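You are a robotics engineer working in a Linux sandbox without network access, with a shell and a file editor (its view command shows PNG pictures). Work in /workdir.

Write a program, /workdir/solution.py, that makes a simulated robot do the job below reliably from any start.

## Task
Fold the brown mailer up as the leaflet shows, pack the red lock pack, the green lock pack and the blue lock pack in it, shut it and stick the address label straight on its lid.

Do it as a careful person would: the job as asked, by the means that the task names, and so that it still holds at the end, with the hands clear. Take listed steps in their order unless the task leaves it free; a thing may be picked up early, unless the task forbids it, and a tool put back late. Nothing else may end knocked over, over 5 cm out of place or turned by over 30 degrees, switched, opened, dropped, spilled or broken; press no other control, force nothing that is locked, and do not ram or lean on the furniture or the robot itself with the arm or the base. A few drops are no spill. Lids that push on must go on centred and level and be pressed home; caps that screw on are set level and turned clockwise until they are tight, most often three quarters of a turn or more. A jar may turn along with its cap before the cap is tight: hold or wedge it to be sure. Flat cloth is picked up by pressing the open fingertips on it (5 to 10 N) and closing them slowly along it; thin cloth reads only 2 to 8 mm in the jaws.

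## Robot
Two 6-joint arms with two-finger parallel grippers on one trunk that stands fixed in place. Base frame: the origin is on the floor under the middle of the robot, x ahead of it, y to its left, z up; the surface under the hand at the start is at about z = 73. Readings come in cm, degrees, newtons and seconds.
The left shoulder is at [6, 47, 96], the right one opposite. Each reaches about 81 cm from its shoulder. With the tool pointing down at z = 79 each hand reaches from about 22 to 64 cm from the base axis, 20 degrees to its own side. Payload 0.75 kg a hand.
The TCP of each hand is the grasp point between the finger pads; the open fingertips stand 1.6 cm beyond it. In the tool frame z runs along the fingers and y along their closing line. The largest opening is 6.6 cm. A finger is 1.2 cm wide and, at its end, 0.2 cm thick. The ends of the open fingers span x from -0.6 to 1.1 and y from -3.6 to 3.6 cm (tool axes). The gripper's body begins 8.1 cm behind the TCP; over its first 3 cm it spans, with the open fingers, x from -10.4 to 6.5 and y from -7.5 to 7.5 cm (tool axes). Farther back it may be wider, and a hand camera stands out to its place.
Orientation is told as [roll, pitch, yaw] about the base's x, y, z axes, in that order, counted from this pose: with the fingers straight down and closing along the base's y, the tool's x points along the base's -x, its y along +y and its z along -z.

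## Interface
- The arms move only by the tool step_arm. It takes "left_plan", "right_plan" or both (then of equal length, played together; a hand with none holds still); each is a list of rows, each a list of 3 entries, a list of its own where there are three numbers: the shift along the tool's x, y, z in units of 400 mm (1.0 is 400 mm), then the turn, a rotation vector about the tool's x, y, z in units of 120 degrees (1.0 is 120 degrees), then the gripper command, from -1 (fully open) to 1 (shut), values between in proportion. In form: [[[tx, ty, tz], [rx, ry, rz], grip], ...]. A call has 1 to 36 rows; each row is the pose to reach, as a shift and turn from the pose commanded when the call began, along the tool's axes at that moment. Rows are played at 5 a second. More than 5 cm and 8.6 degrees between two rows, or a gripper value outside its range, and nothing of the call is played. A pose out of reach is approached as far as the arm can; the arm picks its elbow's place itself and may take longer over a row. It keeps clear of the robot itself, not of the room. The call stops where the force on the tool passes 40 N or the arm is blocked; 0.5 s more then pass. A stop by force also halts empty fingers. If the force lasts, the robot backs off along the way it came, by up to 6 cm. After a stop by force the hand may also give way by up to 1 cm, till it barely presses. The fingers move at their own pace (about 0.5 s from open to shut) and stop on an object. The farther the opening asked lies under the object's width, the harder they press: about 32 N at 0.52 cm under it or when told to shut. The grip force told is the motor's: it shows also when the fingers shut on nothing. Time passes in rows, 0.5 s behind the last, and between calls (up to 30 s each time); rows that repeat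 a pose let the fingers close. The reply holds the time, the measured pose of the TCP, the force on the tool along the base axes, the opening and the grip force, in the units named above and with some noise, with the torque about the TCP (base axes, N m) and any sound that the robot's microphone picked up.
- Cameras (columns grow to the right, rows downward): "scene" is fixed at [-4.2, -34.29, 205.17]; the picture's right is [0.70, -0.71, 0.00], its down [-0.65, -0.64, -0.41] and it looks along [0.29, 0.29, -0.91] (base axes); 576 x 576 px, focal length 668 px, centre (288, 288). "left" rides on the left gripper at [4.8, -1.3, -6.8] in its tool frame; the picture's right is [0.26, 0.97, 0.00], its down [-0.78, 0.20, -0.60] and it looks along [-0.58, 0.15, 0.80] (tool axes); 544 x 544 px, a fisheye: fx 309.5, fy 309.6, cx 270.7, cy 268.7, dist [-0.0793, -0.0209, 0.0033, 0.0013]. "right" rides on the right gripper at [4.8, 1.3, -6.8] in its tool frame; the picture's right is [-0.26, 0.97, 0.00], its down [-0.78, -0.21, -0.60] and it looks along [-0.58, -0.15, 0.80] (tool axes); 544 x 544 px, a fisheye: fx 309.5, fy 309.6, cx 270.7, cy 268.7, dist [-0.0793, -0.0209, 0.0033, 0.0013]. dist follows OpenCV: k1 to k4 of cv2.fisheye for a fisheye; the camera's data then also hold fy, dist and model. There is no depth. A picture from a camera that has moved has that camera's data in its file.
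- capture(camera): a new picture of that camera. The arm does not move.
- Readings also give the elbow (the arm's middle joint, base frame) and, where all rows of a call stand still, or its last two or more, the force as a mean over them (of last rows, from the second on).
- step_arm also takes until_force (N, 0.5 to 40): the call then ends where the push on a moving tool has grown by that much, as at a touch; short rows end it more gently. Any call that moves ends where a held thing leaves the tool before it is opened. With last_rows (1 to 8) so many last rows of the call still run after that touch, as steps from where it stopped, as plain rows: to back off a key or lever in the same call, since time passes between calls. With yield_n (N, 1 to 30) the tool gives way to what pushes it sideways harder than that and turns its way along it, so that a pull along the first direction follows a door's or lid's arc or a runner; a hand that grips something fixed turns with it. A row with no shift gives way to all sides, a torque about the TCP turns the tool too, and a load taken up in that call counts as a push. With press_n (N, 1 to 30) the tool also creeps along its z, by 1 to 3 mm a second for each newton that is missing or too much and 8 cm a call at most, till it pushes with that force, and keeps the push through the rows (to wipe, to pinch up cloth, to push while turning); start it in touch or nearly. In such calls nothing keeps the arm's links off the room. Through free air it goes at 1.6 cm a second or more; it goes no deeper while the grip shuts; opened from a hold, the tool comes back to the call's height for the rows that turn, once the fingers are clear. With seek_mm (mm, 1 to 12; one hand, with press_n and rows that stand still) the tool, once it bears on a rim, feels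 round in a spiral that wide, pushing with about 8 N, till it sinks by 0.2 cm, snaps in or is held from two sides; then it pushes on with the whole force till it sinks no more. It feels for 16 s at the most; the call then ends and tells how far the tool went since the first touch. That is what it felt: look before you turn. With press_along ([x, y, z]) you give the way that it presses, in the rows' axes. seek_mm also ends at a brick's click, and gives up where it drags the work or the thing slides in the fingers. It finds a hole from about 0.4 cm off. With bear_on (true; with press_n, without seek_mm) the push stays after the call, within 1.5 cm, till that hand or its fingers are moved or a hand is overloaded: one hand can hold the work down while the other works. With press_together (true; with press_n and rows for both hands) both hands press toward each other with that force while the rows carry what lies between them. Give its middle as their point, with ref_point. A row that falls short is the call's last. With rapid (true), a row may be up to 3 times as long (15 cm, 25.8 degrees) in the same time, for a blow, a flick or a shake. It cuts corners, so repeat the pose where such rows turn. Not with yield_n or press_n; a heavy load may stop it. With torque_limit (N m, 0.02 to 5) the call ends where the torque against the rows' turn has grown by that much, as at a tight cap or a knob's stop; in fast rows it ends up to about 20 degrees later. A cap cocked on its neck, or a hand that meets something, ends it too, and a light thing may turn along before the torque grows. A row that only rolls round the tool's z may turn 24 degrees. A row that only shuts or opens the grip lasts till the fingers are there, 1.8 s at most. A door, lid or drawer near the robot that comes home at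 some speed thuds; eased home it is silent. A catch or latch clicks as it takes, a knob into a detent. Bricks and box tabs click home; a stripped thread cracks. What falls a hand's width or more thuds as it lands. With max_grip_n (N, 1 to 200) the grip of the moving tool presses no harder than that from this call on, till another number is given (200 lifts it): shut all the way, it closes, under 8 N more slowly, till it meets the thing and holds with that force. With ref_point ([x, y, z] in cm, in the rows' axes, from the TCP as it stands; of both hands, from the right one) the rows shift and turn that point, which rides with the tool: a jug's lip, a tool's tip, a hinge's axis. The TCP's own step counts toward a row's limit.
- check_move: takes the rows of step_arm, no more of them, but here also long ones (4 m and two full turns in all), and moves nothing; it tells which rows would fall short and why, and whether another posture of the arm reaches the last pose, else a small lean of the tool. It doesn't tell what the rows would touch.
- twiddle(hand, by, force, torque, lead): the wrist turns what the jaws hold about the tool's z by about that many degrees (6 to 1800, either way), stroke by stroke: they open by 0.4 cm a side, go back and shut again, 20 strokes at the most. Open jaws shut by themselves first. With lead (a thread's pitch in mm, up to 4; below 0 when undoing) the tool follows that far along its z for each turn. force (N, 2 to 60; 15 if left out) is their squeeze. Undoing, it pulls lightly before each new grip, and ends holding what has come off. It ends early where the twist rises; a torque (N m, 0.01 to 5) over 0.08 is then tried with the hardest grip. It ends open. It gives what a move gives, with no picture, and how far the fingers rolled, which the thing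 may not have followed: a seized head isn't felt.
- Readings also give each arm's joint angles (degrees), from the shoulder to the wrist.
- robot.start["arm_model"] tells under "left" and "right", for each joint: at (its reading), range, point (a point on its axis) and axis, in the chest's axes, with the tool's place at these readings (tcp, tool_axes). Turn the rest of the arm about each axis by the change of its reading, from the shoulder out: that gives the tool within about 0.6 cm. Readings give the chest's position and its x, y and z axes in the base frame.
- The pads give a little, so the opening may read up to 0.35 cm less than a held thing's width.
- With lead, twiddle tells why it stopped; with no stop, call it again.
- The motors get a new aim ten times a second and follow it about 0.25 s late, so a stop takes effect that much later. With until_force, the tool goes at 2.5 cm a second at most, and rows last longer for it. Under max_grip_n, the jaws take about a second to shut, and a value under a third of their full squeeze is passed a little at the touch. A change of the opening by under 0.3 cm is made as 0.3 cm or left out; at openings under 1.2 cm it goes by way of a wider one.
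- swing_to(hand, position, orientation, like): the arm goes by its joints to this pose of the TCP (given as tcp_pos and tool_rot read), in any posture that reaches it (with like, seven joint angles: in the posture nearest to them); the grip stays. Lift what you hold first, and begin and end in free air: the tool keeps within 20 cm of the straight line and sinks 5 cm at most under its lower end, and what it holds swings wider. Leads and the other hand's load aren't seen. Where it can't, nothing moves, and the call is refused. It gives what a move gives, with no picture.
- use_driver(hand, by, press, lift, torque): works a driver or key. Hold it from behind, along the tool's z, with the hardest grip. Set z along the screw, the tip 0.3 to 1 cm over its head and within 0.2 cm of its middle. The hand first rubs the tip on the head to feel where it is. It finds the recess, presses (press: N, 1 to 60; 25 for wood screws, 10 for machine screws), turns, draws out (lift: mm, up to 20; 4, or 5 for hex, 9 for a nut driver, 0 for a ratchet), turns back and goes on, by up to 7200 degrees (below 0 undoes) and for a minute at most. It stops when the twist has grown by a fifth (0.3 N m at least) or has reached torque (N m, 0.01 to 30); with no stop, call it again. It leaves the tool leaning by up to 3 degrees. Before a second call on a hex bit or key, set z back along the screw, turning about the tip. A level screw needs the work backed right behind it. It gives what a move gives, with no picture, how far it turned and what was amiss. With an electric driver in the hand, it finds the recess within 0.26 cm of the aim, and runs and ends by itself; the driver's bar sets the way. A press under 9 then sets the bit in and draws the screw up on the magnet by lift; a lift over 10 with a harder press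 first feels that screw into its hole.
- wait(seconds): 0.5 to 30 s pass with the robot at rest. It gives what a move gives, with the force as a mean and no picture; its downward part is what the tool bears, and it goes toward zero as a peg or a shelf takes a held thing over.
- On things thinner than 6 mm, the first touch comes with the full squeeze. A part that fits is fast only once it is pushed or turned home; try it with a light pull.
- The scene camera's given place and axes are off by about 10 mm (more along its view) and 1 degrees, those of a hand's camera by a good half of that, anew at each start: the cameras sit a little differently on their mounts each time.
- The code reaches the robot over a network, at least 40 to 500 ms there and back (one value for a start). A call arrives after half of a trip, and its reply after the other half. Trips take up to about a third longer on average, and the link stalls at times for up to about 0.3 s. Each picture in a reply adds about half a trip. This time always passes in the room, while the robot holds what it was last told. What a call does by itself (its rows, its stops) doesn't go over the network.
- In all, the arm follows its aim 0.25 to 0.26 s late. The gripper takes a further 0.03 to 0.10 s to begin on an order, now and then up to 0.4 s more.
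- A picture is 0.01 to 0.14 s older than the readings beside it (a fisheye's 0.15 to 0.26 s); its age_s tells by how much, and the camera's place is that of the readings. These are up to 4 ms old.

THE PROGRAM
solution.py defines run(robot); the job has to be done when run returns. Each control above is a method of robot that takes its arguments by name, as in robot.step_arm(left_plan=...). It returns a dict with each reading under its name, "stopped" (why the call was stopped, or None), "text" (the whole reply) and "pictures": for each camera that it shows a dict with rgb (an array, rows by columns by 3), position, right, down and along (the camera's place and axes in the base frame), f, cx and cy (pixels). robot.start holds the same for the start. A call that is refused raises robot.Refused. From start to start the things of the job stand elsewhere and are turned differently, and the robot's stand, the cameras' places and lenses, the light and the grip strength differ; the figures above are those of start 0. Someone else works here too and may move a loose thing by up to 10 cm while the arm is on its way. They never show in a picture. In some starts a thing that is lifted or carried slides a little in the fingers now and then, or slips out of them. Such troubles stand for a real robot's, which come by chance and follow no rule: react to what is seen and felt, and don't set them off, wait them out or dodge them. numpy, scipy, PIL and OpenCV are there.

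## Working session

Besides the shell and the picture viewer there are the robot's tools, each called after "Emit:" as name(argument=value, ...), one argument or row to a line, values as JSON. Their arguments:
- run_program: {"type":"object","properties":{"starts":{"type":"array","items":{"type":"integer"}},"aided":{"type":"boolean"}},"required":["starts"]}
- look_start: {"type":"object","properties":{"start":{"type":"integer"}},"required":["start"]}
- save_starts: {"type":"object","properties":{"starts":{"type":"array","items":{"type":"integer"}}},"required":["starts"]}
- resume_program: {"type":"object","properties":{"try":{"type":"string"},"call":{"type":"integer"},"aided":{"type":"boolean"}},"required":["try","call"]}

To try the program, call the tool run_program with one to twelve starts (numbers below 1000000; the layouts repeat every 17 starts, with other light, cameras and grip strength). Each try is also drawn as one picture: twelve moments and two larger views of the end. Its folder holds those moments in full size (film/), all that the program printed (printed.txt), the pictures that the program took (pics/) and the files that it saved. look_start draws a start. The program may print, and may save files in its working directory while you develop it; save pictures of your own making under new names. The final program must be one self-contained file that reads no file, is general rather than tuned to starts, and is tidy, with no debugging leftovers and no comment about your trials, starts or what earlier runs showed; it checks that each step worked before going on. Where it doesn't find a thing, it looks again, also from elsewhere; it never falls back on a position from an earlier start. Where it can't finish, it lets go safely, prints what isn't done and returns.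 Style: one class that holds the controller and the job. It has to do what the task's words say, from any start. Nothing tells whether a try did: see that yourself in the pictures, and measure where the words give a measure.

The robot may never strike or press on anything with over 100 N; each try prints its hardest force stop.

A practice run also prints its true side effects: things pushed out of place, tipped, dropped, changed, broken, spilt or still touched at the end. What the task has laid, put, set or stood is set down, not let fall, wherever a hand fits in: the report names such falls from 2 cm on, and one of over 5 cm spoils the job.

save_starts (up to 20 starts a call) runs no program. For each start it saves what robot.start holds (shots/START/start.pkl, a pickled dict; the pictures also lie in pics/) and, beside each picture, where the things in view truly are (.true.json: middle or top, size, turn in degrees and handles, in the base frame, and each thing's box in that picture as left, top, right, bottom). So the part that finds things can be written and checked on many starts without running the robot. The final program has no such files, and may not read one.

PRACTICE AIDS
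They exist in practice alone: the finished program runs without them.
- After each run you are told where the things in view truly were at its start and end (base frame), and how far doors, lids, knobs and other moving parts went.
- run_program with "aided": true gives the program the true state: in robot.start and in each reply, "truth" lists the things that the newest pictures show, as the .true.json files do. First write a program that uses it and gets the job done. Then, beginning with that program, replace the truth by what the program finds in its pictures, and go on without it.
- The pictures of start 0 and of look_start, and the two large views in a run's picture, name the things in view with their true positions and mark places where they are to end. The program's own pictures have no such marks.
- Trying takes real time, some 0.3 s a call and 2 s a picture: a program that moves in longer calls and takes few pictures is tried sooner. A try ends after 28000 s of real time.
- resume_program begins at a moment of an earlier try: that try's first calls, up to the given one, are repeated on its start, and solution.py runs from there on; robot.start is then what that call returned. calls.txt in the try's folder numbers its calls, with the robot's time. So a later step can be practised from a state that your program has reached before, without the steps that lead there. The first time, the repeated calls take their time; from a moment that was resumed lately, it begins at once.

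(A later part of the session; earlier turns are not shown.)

View /workdir/tmp/a.png

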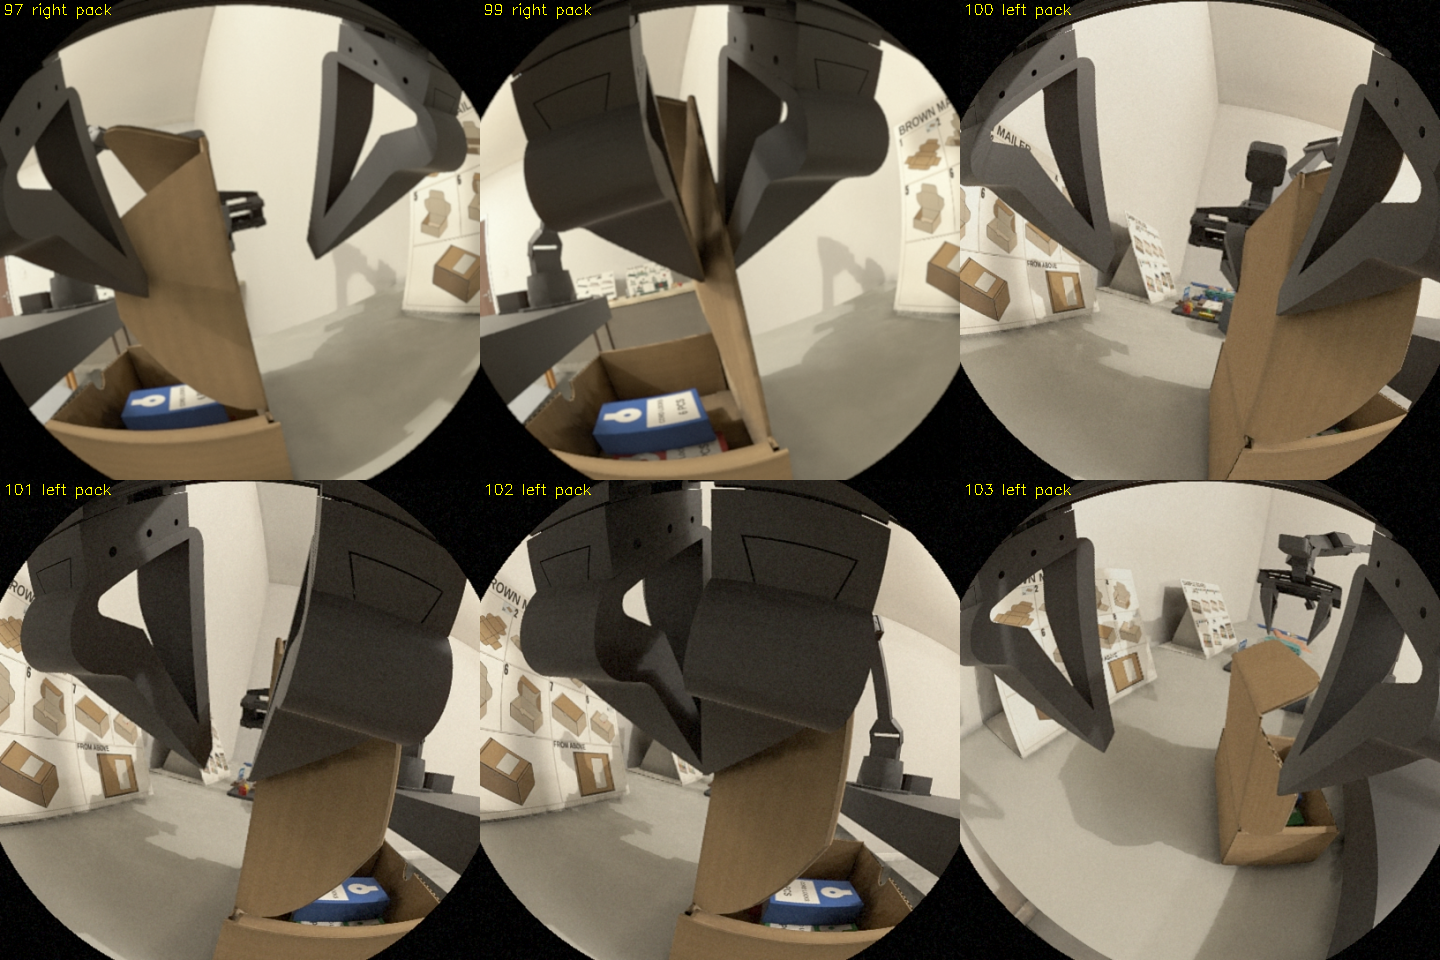

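```bash
cd /workdir; wc -l src/*.py; cat mk.sh; cat exp/all.py; cat src/00_head.py src/10_motion.py
```

```text
   138 src/00_head.py
   242 src/10_motion.py
   341 src/20_vision.py
   120 src/25_things.py
    94 src/30_hands.py
   172 src/40_packs.py
   274 src/50_fold.py
   114 src/60_shut.py
   122 src/70_label.py
   197 src/80_job.py
  1814 total
#!/bin/bash
# mk.sh exp.py : build a practice solution from src/ and an experiment script
cd /workdir; cat src/[0-8]*.py > lib/job.py
if [ -n "$1" ]; then { cat lib/job.py; echo; echo "import sys; sys.path.insert(0,'/workdir/lib')"; echo "from dev import launch, say, short"; cat exp/common.py "$1"; echo "UNTIL=$(( $(date +%s) + ${2:-50}*60 ))"; echo "def run(robot): launch(MailerJob,globals(),robot,script)"; } > solution.py; python3 -m py_compile solution.py; fi
def script(j):
    steps=[f for v in j.steps().values() for f in v]; names=[f.__name__ for f in steps]
    for f in steps[names.index(j.stage)+1 if j.stage in names else 0:]:
        f(); j.mark(f.__name__)
        if f.__name__==STOP: break
    j.peek('scene','left','right')
STOP=None
"""Fold the brown mailer, pack the three lock packs, shut it and label it.

Lengths are in cm and angles in degrees. A pose is a 4 x 4 matrix. The box frame lies
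on the table under the middle of the mailer's base, with X toward the lid and Y to the
left. Hand poses in it are written for either hand alike, with Y toward that hand's side.
"""
import re

import cv2
import numpy as np
from scipy.ndimage import gaussian_filter, map_coordinates
from scipy.optimize import least_squares
from scipy.spatial import ConvexHull
from scipy.spatial.transform import Rotation

SIDE = {'left': 1, 'right': -1}
OTHER = {'left': 'right', 'right': 'left'}
TABLE = 73.0
CARD = 0.3
OPEN = 6.6
PACK = np.array([7.2, 4.8, 2.0])
LABEL = np.array([9.0, 6.0, 0.0])
FEEDER = np.array([12.0, 12.0, 7.5])
COLOURS = ('red', 'green', 'blue')
JOINTS = [0, 1, 3, 4, 5, 6]
PLAY = np.array([0.14, 0.76, 0.48, 0.15, 0.2, 0.13])  # how far friction lets each joint trail
STIFFNESS = np.array([130, 500, 500, 140, 140, 60])  # of each joint, in N cm a degree
TIPS = np.array([[0.77, 3.4, 1.6], [0.77, -3.4, 1.6]])  # corners of the open fingers, in the tool frame
DOWN = np.diag([-1.0, 1.0, -1.0])
UP = np.array([0.0, 0.0, 1.0])


def turn(vector):
    return Rotation.from_rotvec(np.array(vector, float), degrees=True).as_matrix()


def turn_of(rotation):
    return Rotation.from_matrix(rotation).as_rotvec(degrees=True)


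def tool_axes(angles):
    return Rotation.from_euler('xyz', angles, degrees=True).as_matrix() @ DOWN


def frame(rotation=None, origin=(0, 0, 0)):
    pose = np.eye(4)
    if rotation is not None:
        pose[:3, :3] = rotation
    pose[:3, 3] = origin
    return pose


def on_table(x, y, yaw):
    return frame(turn([0, 0, yaw]), [x, y, TABLE])


FLOOR = on_table(0, 0, 0)


def heading(pose):
    return np.degrees(np.arctan2(pose[1, 0], pose[0, 0]))


def inverse(pose):
    return frame(pose[:3, :3].T, -pose[:3, :3].T @ pose[:3, 3])


def carry(pose, points):
    return np.asarray(points, float) @ pose[:3, :3].T + pose[:3, 3]


def unit(vectors):
    vectors = np.asarray(vectors, float)
    return vectors / (np.linalg.norm(vectors, axis=-1, keepdims=True) + 1e-12)


def between(a, b, share):
    swing = turn(share * turn_of(a[:3, :3].T @ b[:3, :3]))
    return frame(a[:3, :3] @ swing, a[:3, 3] + share * (b[:3, 3] - a[:3, 3]))


def apart(a, b):
    """Distance and angle between two poses."""
    return np.linalg.norm(a[:3, 3] - b[:3, 3]), np.linalg.norm(turn_of(a[:3, :3].T @ b[:3, :3]))


def sin(angle):
    return np.sin(np.radians(angle))


def cos(angle):
    return np.cos(np.radians(angle))


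def corners(size):
    """The corners of a block that stands on the origin."""
    return np.array([[x, y, z] for x in (-0.5, 0.5) for y in (-0.5, 0.5) for z in (0, 1)]) * size


def outside(outline, points):
    """How far each point lies outside the convex hull of an outline in the plane (below 0: inside)."""
    sides = ConvexHull(outline[:, :2]).equations
    return (points[..., :2] @ sides[:, :2].T + sides[:, 2]).max(-1)


def blank_panels():
    """The flat blank. Each panel: parent, crease's distance, outward direction, outline."""
    def both(half):
        return half + [(x, -y) for x, y in half[::-1]]

    ear = [(6.3, 9), (6.3, 14.2), (6.6, 14.45), (10.55, 14.45), (11.95, 12.1), (12.1, 9)]
    wing = [(12.5, 8.2), (13.1, 10), (14.2, 11.35), (15.6, 12.45), (17.5, 13.6), (21.1, 13.6), (23.05, 8.2)]
    inner = [(-5.7, 16.3), (-5.5, 22.55), (-4.3, 22.55), (-4.1, 22.85), (-2.2, 22.85), (-1.9, 22.55)]
    inner += [(-x, y) for x, y in inner[::-1]]
    panels = {
        'base': (None, 0, (0, 0), both([(-5.9, 9.33), (5.9, 9.33)])),
        'front': ('base', 5.9, (-1, 0), both([(-11.0, 0.01), (-12.2, 1.3), (-12.2, 9), (-5.9, 9)])),
        'back': ('base', 5.9, (1, 0), both([(5.9, 9), (12.2, 9)])),
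        'lid': ('back', 12.2, (1, 0), both([(12.2, 8.2), (23.7, 8.2)])),
        'tuck': ('lid', 23.7, (1, 0), both([(23.7, 7.75), (27.4, 7.75), (28.8, 7.2), (29.35, 5.8)])),
    }
    for side, s in SIDE.items():
        for name, parent, crease, outline in (
                ('front ear', 'front', 9.0, [(-x, y) for x, y in ear]),
                ('back ear', 'back', 9.0, ear),
                ('wing', 'lid', 8.2, wing),
                ('outer', 'base', 9.33, [(-6.05, 9.33), (-6.05, 15.64), (6.05, 15.64), (6.05, 9.33)]),
                ('top', f'{side} outer', 15.64, [(-6.05, 15.64), (-5.7, 16.3), (5.7, 16.3), (6.05, 15.64)]),
                ('inner', f'{side} top', 16.3, inner)):
            panels[f'{side} {name}'] = (parent, crease, (0, s), [(x, s * y) for x, y in outline])
    return panels


PANELS = blank_panels()
NAMES = list(PANELS)
Failed = RuntimeError  # a step could not be done


class MailerJob:
    """Drives the two arms through the job and watches the work with the hand cameras."""

    def __init__(self, robot):
        self.robot = robot
        self.now = robot.start
        self.chain, self.mount, self.sent, self.aim, self.width = {}, {}, {}, {}, {}
        self.offset = {hand: np.zeros(6) for hand in SIDE}  # true joint angles less the read ones
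        self.sag = {hand: 0.2 * np.eye(6)[1] for hand in SIDE}  # where the joints rest beside their command
        self.slack = {hand: np.zeros(6) for hand in SIDE}  # the side of its play each joint is driven on
        self.force = {hand: np.zeros(3) for hand in SIDE}  # what each fingertip is meant to push with
        self.bend = {hand: np.zeros(6) for hand in SIDE}  # how far that force bends the joints
        self.mount_error = {hand: frame() for hand in SIDE}
        self.grey = {}
        self.box = on_table(28, 0, 0)
        self.fold = dict.fromkeys(NAMES, 0.0)
        self.line = 0.0  # the y on which the mailer is worked on
        self.leftmost = 0.0  # the greatest y on which a pack is known to have the table under it
        self.packs = {}
        self.label = None  # its pose on the feeder
        self.prepare_blank()
        for hand in SIDE:
            self.chain[hand] = self.read_chain(robot.start['arm_model'][hand])
            self.mount[hand] = inverse(self.read_pose(hand)) @ self.camera_pose(robot.start['pictures'][hand])
            self.width[hand] = OPEN
            self.sent[hand] = self.read_pose(hand)
            self.aim[hand] = self.joints(hand)

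    # ------------------------------------------------------------------ arms

    def read_chain(self, model):
        axes = unit(np.array(model['axis'])[JOINTS])
        chest = np.array(self.now['chest position'])
        tool = Rotation.from_matrix(np.array(model['tool_axes']).T).as_matrix()
        return dict(zero=np.array(model['at'])[JOINTS], limits=np.array(model['range'])[JOINTS],
                    points=np.array(model['point'])[JOINTS] + chest, axes=axes,
                    cross=np.array([np.cross(np.eye(3), axis) for axis in axes]),
                    tool=frame(tool, np.array(model['tcp']) + chest))

    def forward(self, hand, joints, jacobian=False):
        chain = self.chain[hand]
        rotation, origin, points, axes = np.eye(3), np.zeros(3), [], []
        for point, axis, cross, angle in zip(chain['points'], chain['axes'], chain['cross'], joints - chain['zero']):
            points.append(rotation @ point + origin)
            axes.append(rotation @ axis)
            step = np.eye(3) + sin(angle) * cross + (1 - cos(angle)) * cross @ cross
            origin = origin + rotation @ (point - step @ point)
            rotation = rotation @ step
        pose = frame(rotation, origin) @ chain['tool']
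        if not jacobian:
            return pose
        return pose, np.vstack([np.cross(axes, pose[:3, 3] - np.array(points)).T, np.transpose(axes)])

    def solve(self, hand, goal, joints=None):
        """Joint angles for a tool pose, as near to it as the arm gets with its elbow and wrist bent the usual way."""
        limits = self.chain[hand]['limits']
        low = np.maximum(limits[:, 0] + 2, [-180, -180, 12, -160, 12, -180]) + self.offset[hand]
        high = np.minimum(limits[:, 1] - 1.5, [180, 180, 180, 160, 180, 180]) + self.offset[hand]
        if joints is None:
            joints = np.array([45, 25, 85, 0, 70, 45.0])
            twist = (inverse(self.forward(hand, joints)) @ goal)[:2, :2]
            spin = np.degrees(np.arctan2(twist[1, 0] - twist[0, 1], np.trace(twist)))
            joints[5] += spin * np.sign(self.chain[hand]['axes'][5] @ self.chain[hand]['tool'][:3, 2])
            tries = [self.solve(hand, goal, np.clip(joints + [0, 0, 0, 0, 0, lap], low, high))
                     for lap in (0, -360, 360) if abs(joints[5] + lap) < 260]
            return min(tries, key=lambda joints: np.dot(apart(self.forward(hand, joints), goal), [5, 1]))
        weight = np.array([1, 1, 1, 12, 12, 12])
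        for _ in range(40):
            pose, jacobian = self.forward(hand, joints, True)
            miss = np.r_[goal[:3, 3] - pose[:3, 3], np.radians(turn_of(goal[:3, :3] @ pose[:3, :3].T))] * weight
            jacobian = jacobian * weight[:, None]
            pull = jacobian.T @ miss
            jacobian[:, ((joints <= low) & (pull < 0)) | ((joints >= high) & (pull > 0))] = 0
            step = np.degrees(np.linalg.solve(jacobian.T @ jacobian + 0.3 * np.eye(6), jacobian.T @ miss))
            joints = np.clip(joints + step * min(1, 15 / (np.abs(step).max() + 1e-9)), low, high)
            if np.abs(step).max() < 0.01:
                break
        return joints

    def route(self, hand, way):
        """The waypoints, with more between them where a wide turn has to follow the wrist's own joints."""
        last, joints, route = (self.aimed(hand), self.width[hand]), self.aim[hand] + self.offset[hand], []
        for pose, width, force in way:
            goal = self.solve(hand, pose)
            count = int(np.abs(goal - joints)[3:].max() / 21) + 1
            for share in np.arange(1, count) / count:
                turned = self.forward(hand, joints + share * (goal - joints))[:3, :3]
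                route.append((frame(turned, between(last[0], pose, share)[:3, 3]), last[1] + share * (width - last[1]), force))
            route.append((pose, width, force))
            last, joints = (pose, width), goal
        return route

    def read_pose(self, hand):
        return frame(tool_axes(self.now[hand + '_tool_rot']), self.now[hand + '_tcp_pos'])

    def joints(self, hand, pose=None):
        """The joint angles as read, refined by the finer reading of the tool's pose."""
        goal = self.read_pose(hand) if pose is None else pose
        joints = np.array(self.now[hand + '_joint angles'])[JOINTS]
        weight = np.array([1, 1, 1, 20, 20, 20])
        for _ in range(4):
            pose, jacobian = self.forward(hand, joints, True)
            miss = np.r_[goal[:3, 3] - pose[:3, 3], np.radians(turn_of(goal[:3, :3] @ pose[:3, :3].T))] * weight
            jacobian = jacobian * weight[:, None]
            joints = joints + np.degrees(np.linalg.solve(jacobian.T @ jacobian + np.eye(6), jacobian.T @ miss))
        return joints

    def tool(self, hand):
        """Where the tool truly is."""
        return self.forward(hand, self.joints(hand) + self.offset[hand])

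    def aimed(self, hand):
        """Where the tool was last meant to be."""
        return self.forward(hand, self.aim[hand] + self.offset[hand])

    def move(self, left=None, right=None, pace=3.0, touching=False, rest=0, **options):
        """Take the hands through their waypoints, each (pose, opening, force); False if that was cut short.

        In free air the way starts from the measured pose, and what is missed at its end
        corrects the estimate of the sag.
        """
        ways = {hand: way if isinstance(way, list) else [way]
                for hand, way in (('left', left), ('right', right)) if way is not None}
        if not touching:
            self.restart(ways)
            ways = {hand: self.route(hand, way) for hand, way in ways.items()}
        last = {hand: (self.aimed(hand), self.width[hand], self.force[hand]) for hand in ways}
        rows = []
        for index in range(max(map(len, ways.values()))):
            goal = {hand: way[min(index, len(way) - 1)] for hand, way in ways.items()}
            gaps = np.array([[*apart(last[hand][0], goal[hand][0]), np.linalg.norm(goal[hand][2] - last[hand][2])]
                             for hand in ways])
            count = max(1, int(np.ceil((gaps / [pace, min(7.0, 6 * pace), 4.0]).max() - 0.02)))
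            for share in np.arange(1, count + 1) / count:
                rows.append({})
                for hand in ways:
                    width, force = (a + share * (b - a) for a, b in zip(last[hand][1:], goal[hand][1:]))
                    rows[-1][hand] = self.lead(hand, between(last[hand][0], goal[hand][0], share), force), width
            last = goal
        done = self.play(rows + rows[-1:] * rest, **options)
        if not done:
            holding = {hand: (self.aimed(hand), self.width[hand], 0.8 * self.force[hand])
                       for hand in SIDE if hand not in ways and self.force[hand].any()}
            self.restart(SIDE)
            if holding:
                self.move(**holding, touching=True)
        elif not touching:
            for hand in ways:
                miss = np.clip(self.joints(hand) - self.aim[hand], -1, 1)
                self.sag[hand] = np.clip(self.sag[hand] + 0.25 * miss * np.abs(self.slack[hand]), -2, 2)
        return done

    def restart(self, hands):
        for hand in hands:
            self.aim[hand], self.force[hand], self.bend[hand] = self.joints(hand), np.zeros(3), np.zeros(6)

    def lead(self, hand, pose, force):
        """The command that brings the tool from its last aim to this true pose, pushing with this force.

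        The joints are led by what the force bends them and by their friction's play.
        """
        joints = self.solve(hand, pose, self.aim[hand] + self.offset[hand]) - self.offset[hand]
        bend = self.forward(hand, joints, True)[1].T @ np.r_[force, np.cross(1.6 * pose[:3, 2], force)] / STIFFNESS
        step = joints + bend - self.aim[hand] - self.bend[hand]
        self.slack[hand] = np.clip(self.slack[hand] + step / 0.1, -1, 1)
        self.aim[hand], self.force[hand], self.bend[hand] = joints, force, bend
        lever = np.linalg.norm((pose[:3, 3] - 12 * pose[:3, 2] - self.chain[hand]['points'][1])[:2]) / 50
        shoulder = np.eye(6)[1] * (lever - 0.8)  # the shoulder sags and sticks more, the farther the arm reaches
        return self.forward(hand, joints + bend - self.sag[hand] - shoulder + (PLAY + 0.55 * shoulder) * self.slack[hand])

    def play(self, rows, resume=3, **options):
        """Send rows of {hand: (command, opening)}, split to the limits of step_arm; False if they were cut short.

        Card that slides between the jaws stops a call as a lost thing does, so the rows go on after such a stop.
        """
        last, steps = {hand: self.sent[hand] for hand in rows[0]}, []
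        for row in rows:
            gaps = np.array([apart(last[hand], row[hand][0]) for hand in row])
            count = max(1, int(np.ceil((gaps / [4.8, 8.4]).max())))
            steps += [{hand: (between(last[hand], pose, (k + 1) / count), width) for hand, (pose, width) in row.items()}
                      for k in range(count)]
            last = {hand: row[hand][0] for hand in row}
        idle = {hand: (self.sent[hand], self.width[hand]) for hand in SIDE if hand not in last}
        for first in range(0, len(steps), 36):
            part, plans = steps[first:first + 36], {}
            for hand in last:
                shifts = [(inverse(self.sent[hand]) @ row[hand][0], row[hand][1]) for row in part]
                plans[hand + '_plan'] = [[(shift[:3, 3] / 40).tolist(), (turn_of(shift[:3, :3]) / 120).tolist(),
                                          float(np.clip(1 - 2 * width / OPEN, -1, 1))] for shift, width in shifts]
            self.now = self.robot.step_arm(**plans, **options)
            for hand in last:
                self.sent[hand], self.width[hand] = part[-1][hand]
                if f'{hand} hand out of reach' in self.now['text']:
                    self.restart([hand])
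                    self.sent[hand] = self.lead(hand, self.tool(hand), np.zeros(3))
            if self.now['stopped']:  # a stop takes the commands of both hands back to where they are
                self.sent = {hand: self.read_pose(hand) for hand in SIDE}
            lost = re.search(r'in row (\d+).*left the tool', self.now['text'])
            if lost and resume:
                rest = steps[first + int(lost[1]) - 1:]
                return (not idle or self.play([idle], resume - 1)) and self.play(rest, resume - 1, **options)
            if self.now['stopped'] or 'out of reach' in self.now['text']:
                return False
        return True

    def go(self, left=None, right=None, within=0.25, **options):
        """Move through free air, then take up what the hands still miss."""
        ways = {hand: way if isinstance(way, list) else [way]
                for hand, way in (('left', left), ('right', right)) if way is not None}
        done = self.move(**ways, **options)
        for _ in range(2):
            off = {hand: way[-1] for hand, way in ways.items() if apart(self.tool(hand), self.aimed(hand))[0] > within}
            if done and off:
                done = self.move(**off)
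        return done

    def grip(self, hand, width, **options):
        self.play([{hand: (self.sent[hand], width)}] * 3, **options)

    def tip(self, hand, point, angles, width=0.0, finger=0, place=None, force=(0, 0, 0)):
        """The waypoint that puts a fingertip on a point of the box frame (Y toward this hand's side).

        The angles are the wrist's lean toward its own side, its lean ahead and its spin. Finger -1
        is the one on the hand's own side at no spin, 1 the other, 0 the middle between them.
        """
        s = -SIDE[hand]
        rotation = Rotation.from_euler('XYZ', np.multiply(angles, [s, 1, s]), degrees=True).as_matrix() @ DOWN
        end = [0.25, s * finger * (width / 2 + 0.1), 1.6]
        pose = frame(rotation, np.array(point, float) * [1, -s, 1] - rotation @ end)
        place = self.box if place is None else place
        return place @ pose, width, place[:3, :3] @ np.multiply(force, [1, -s, 1])

    def tip_at(self, hand, finger=0):
        """Where that fingertip is, in the same terms."""
        s = -SIDE[hand]
        end = [0.25, s * finger * (self.now[hand + '_width'] / 2 + 0.1), 1.6]
        return carry(inverse(self.box) @ self.tool(hand), end) * [1, -s, 1]

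    def shifted(self, hand, shift, width=None, force=(0, 0, 0)):
        """The waypoint that lies this far, in base axes, from the last aim."""
        return frame(None, shift) @ self.aimed(hand), self.width[hand] if width is None else width, np.array(force, float)
```

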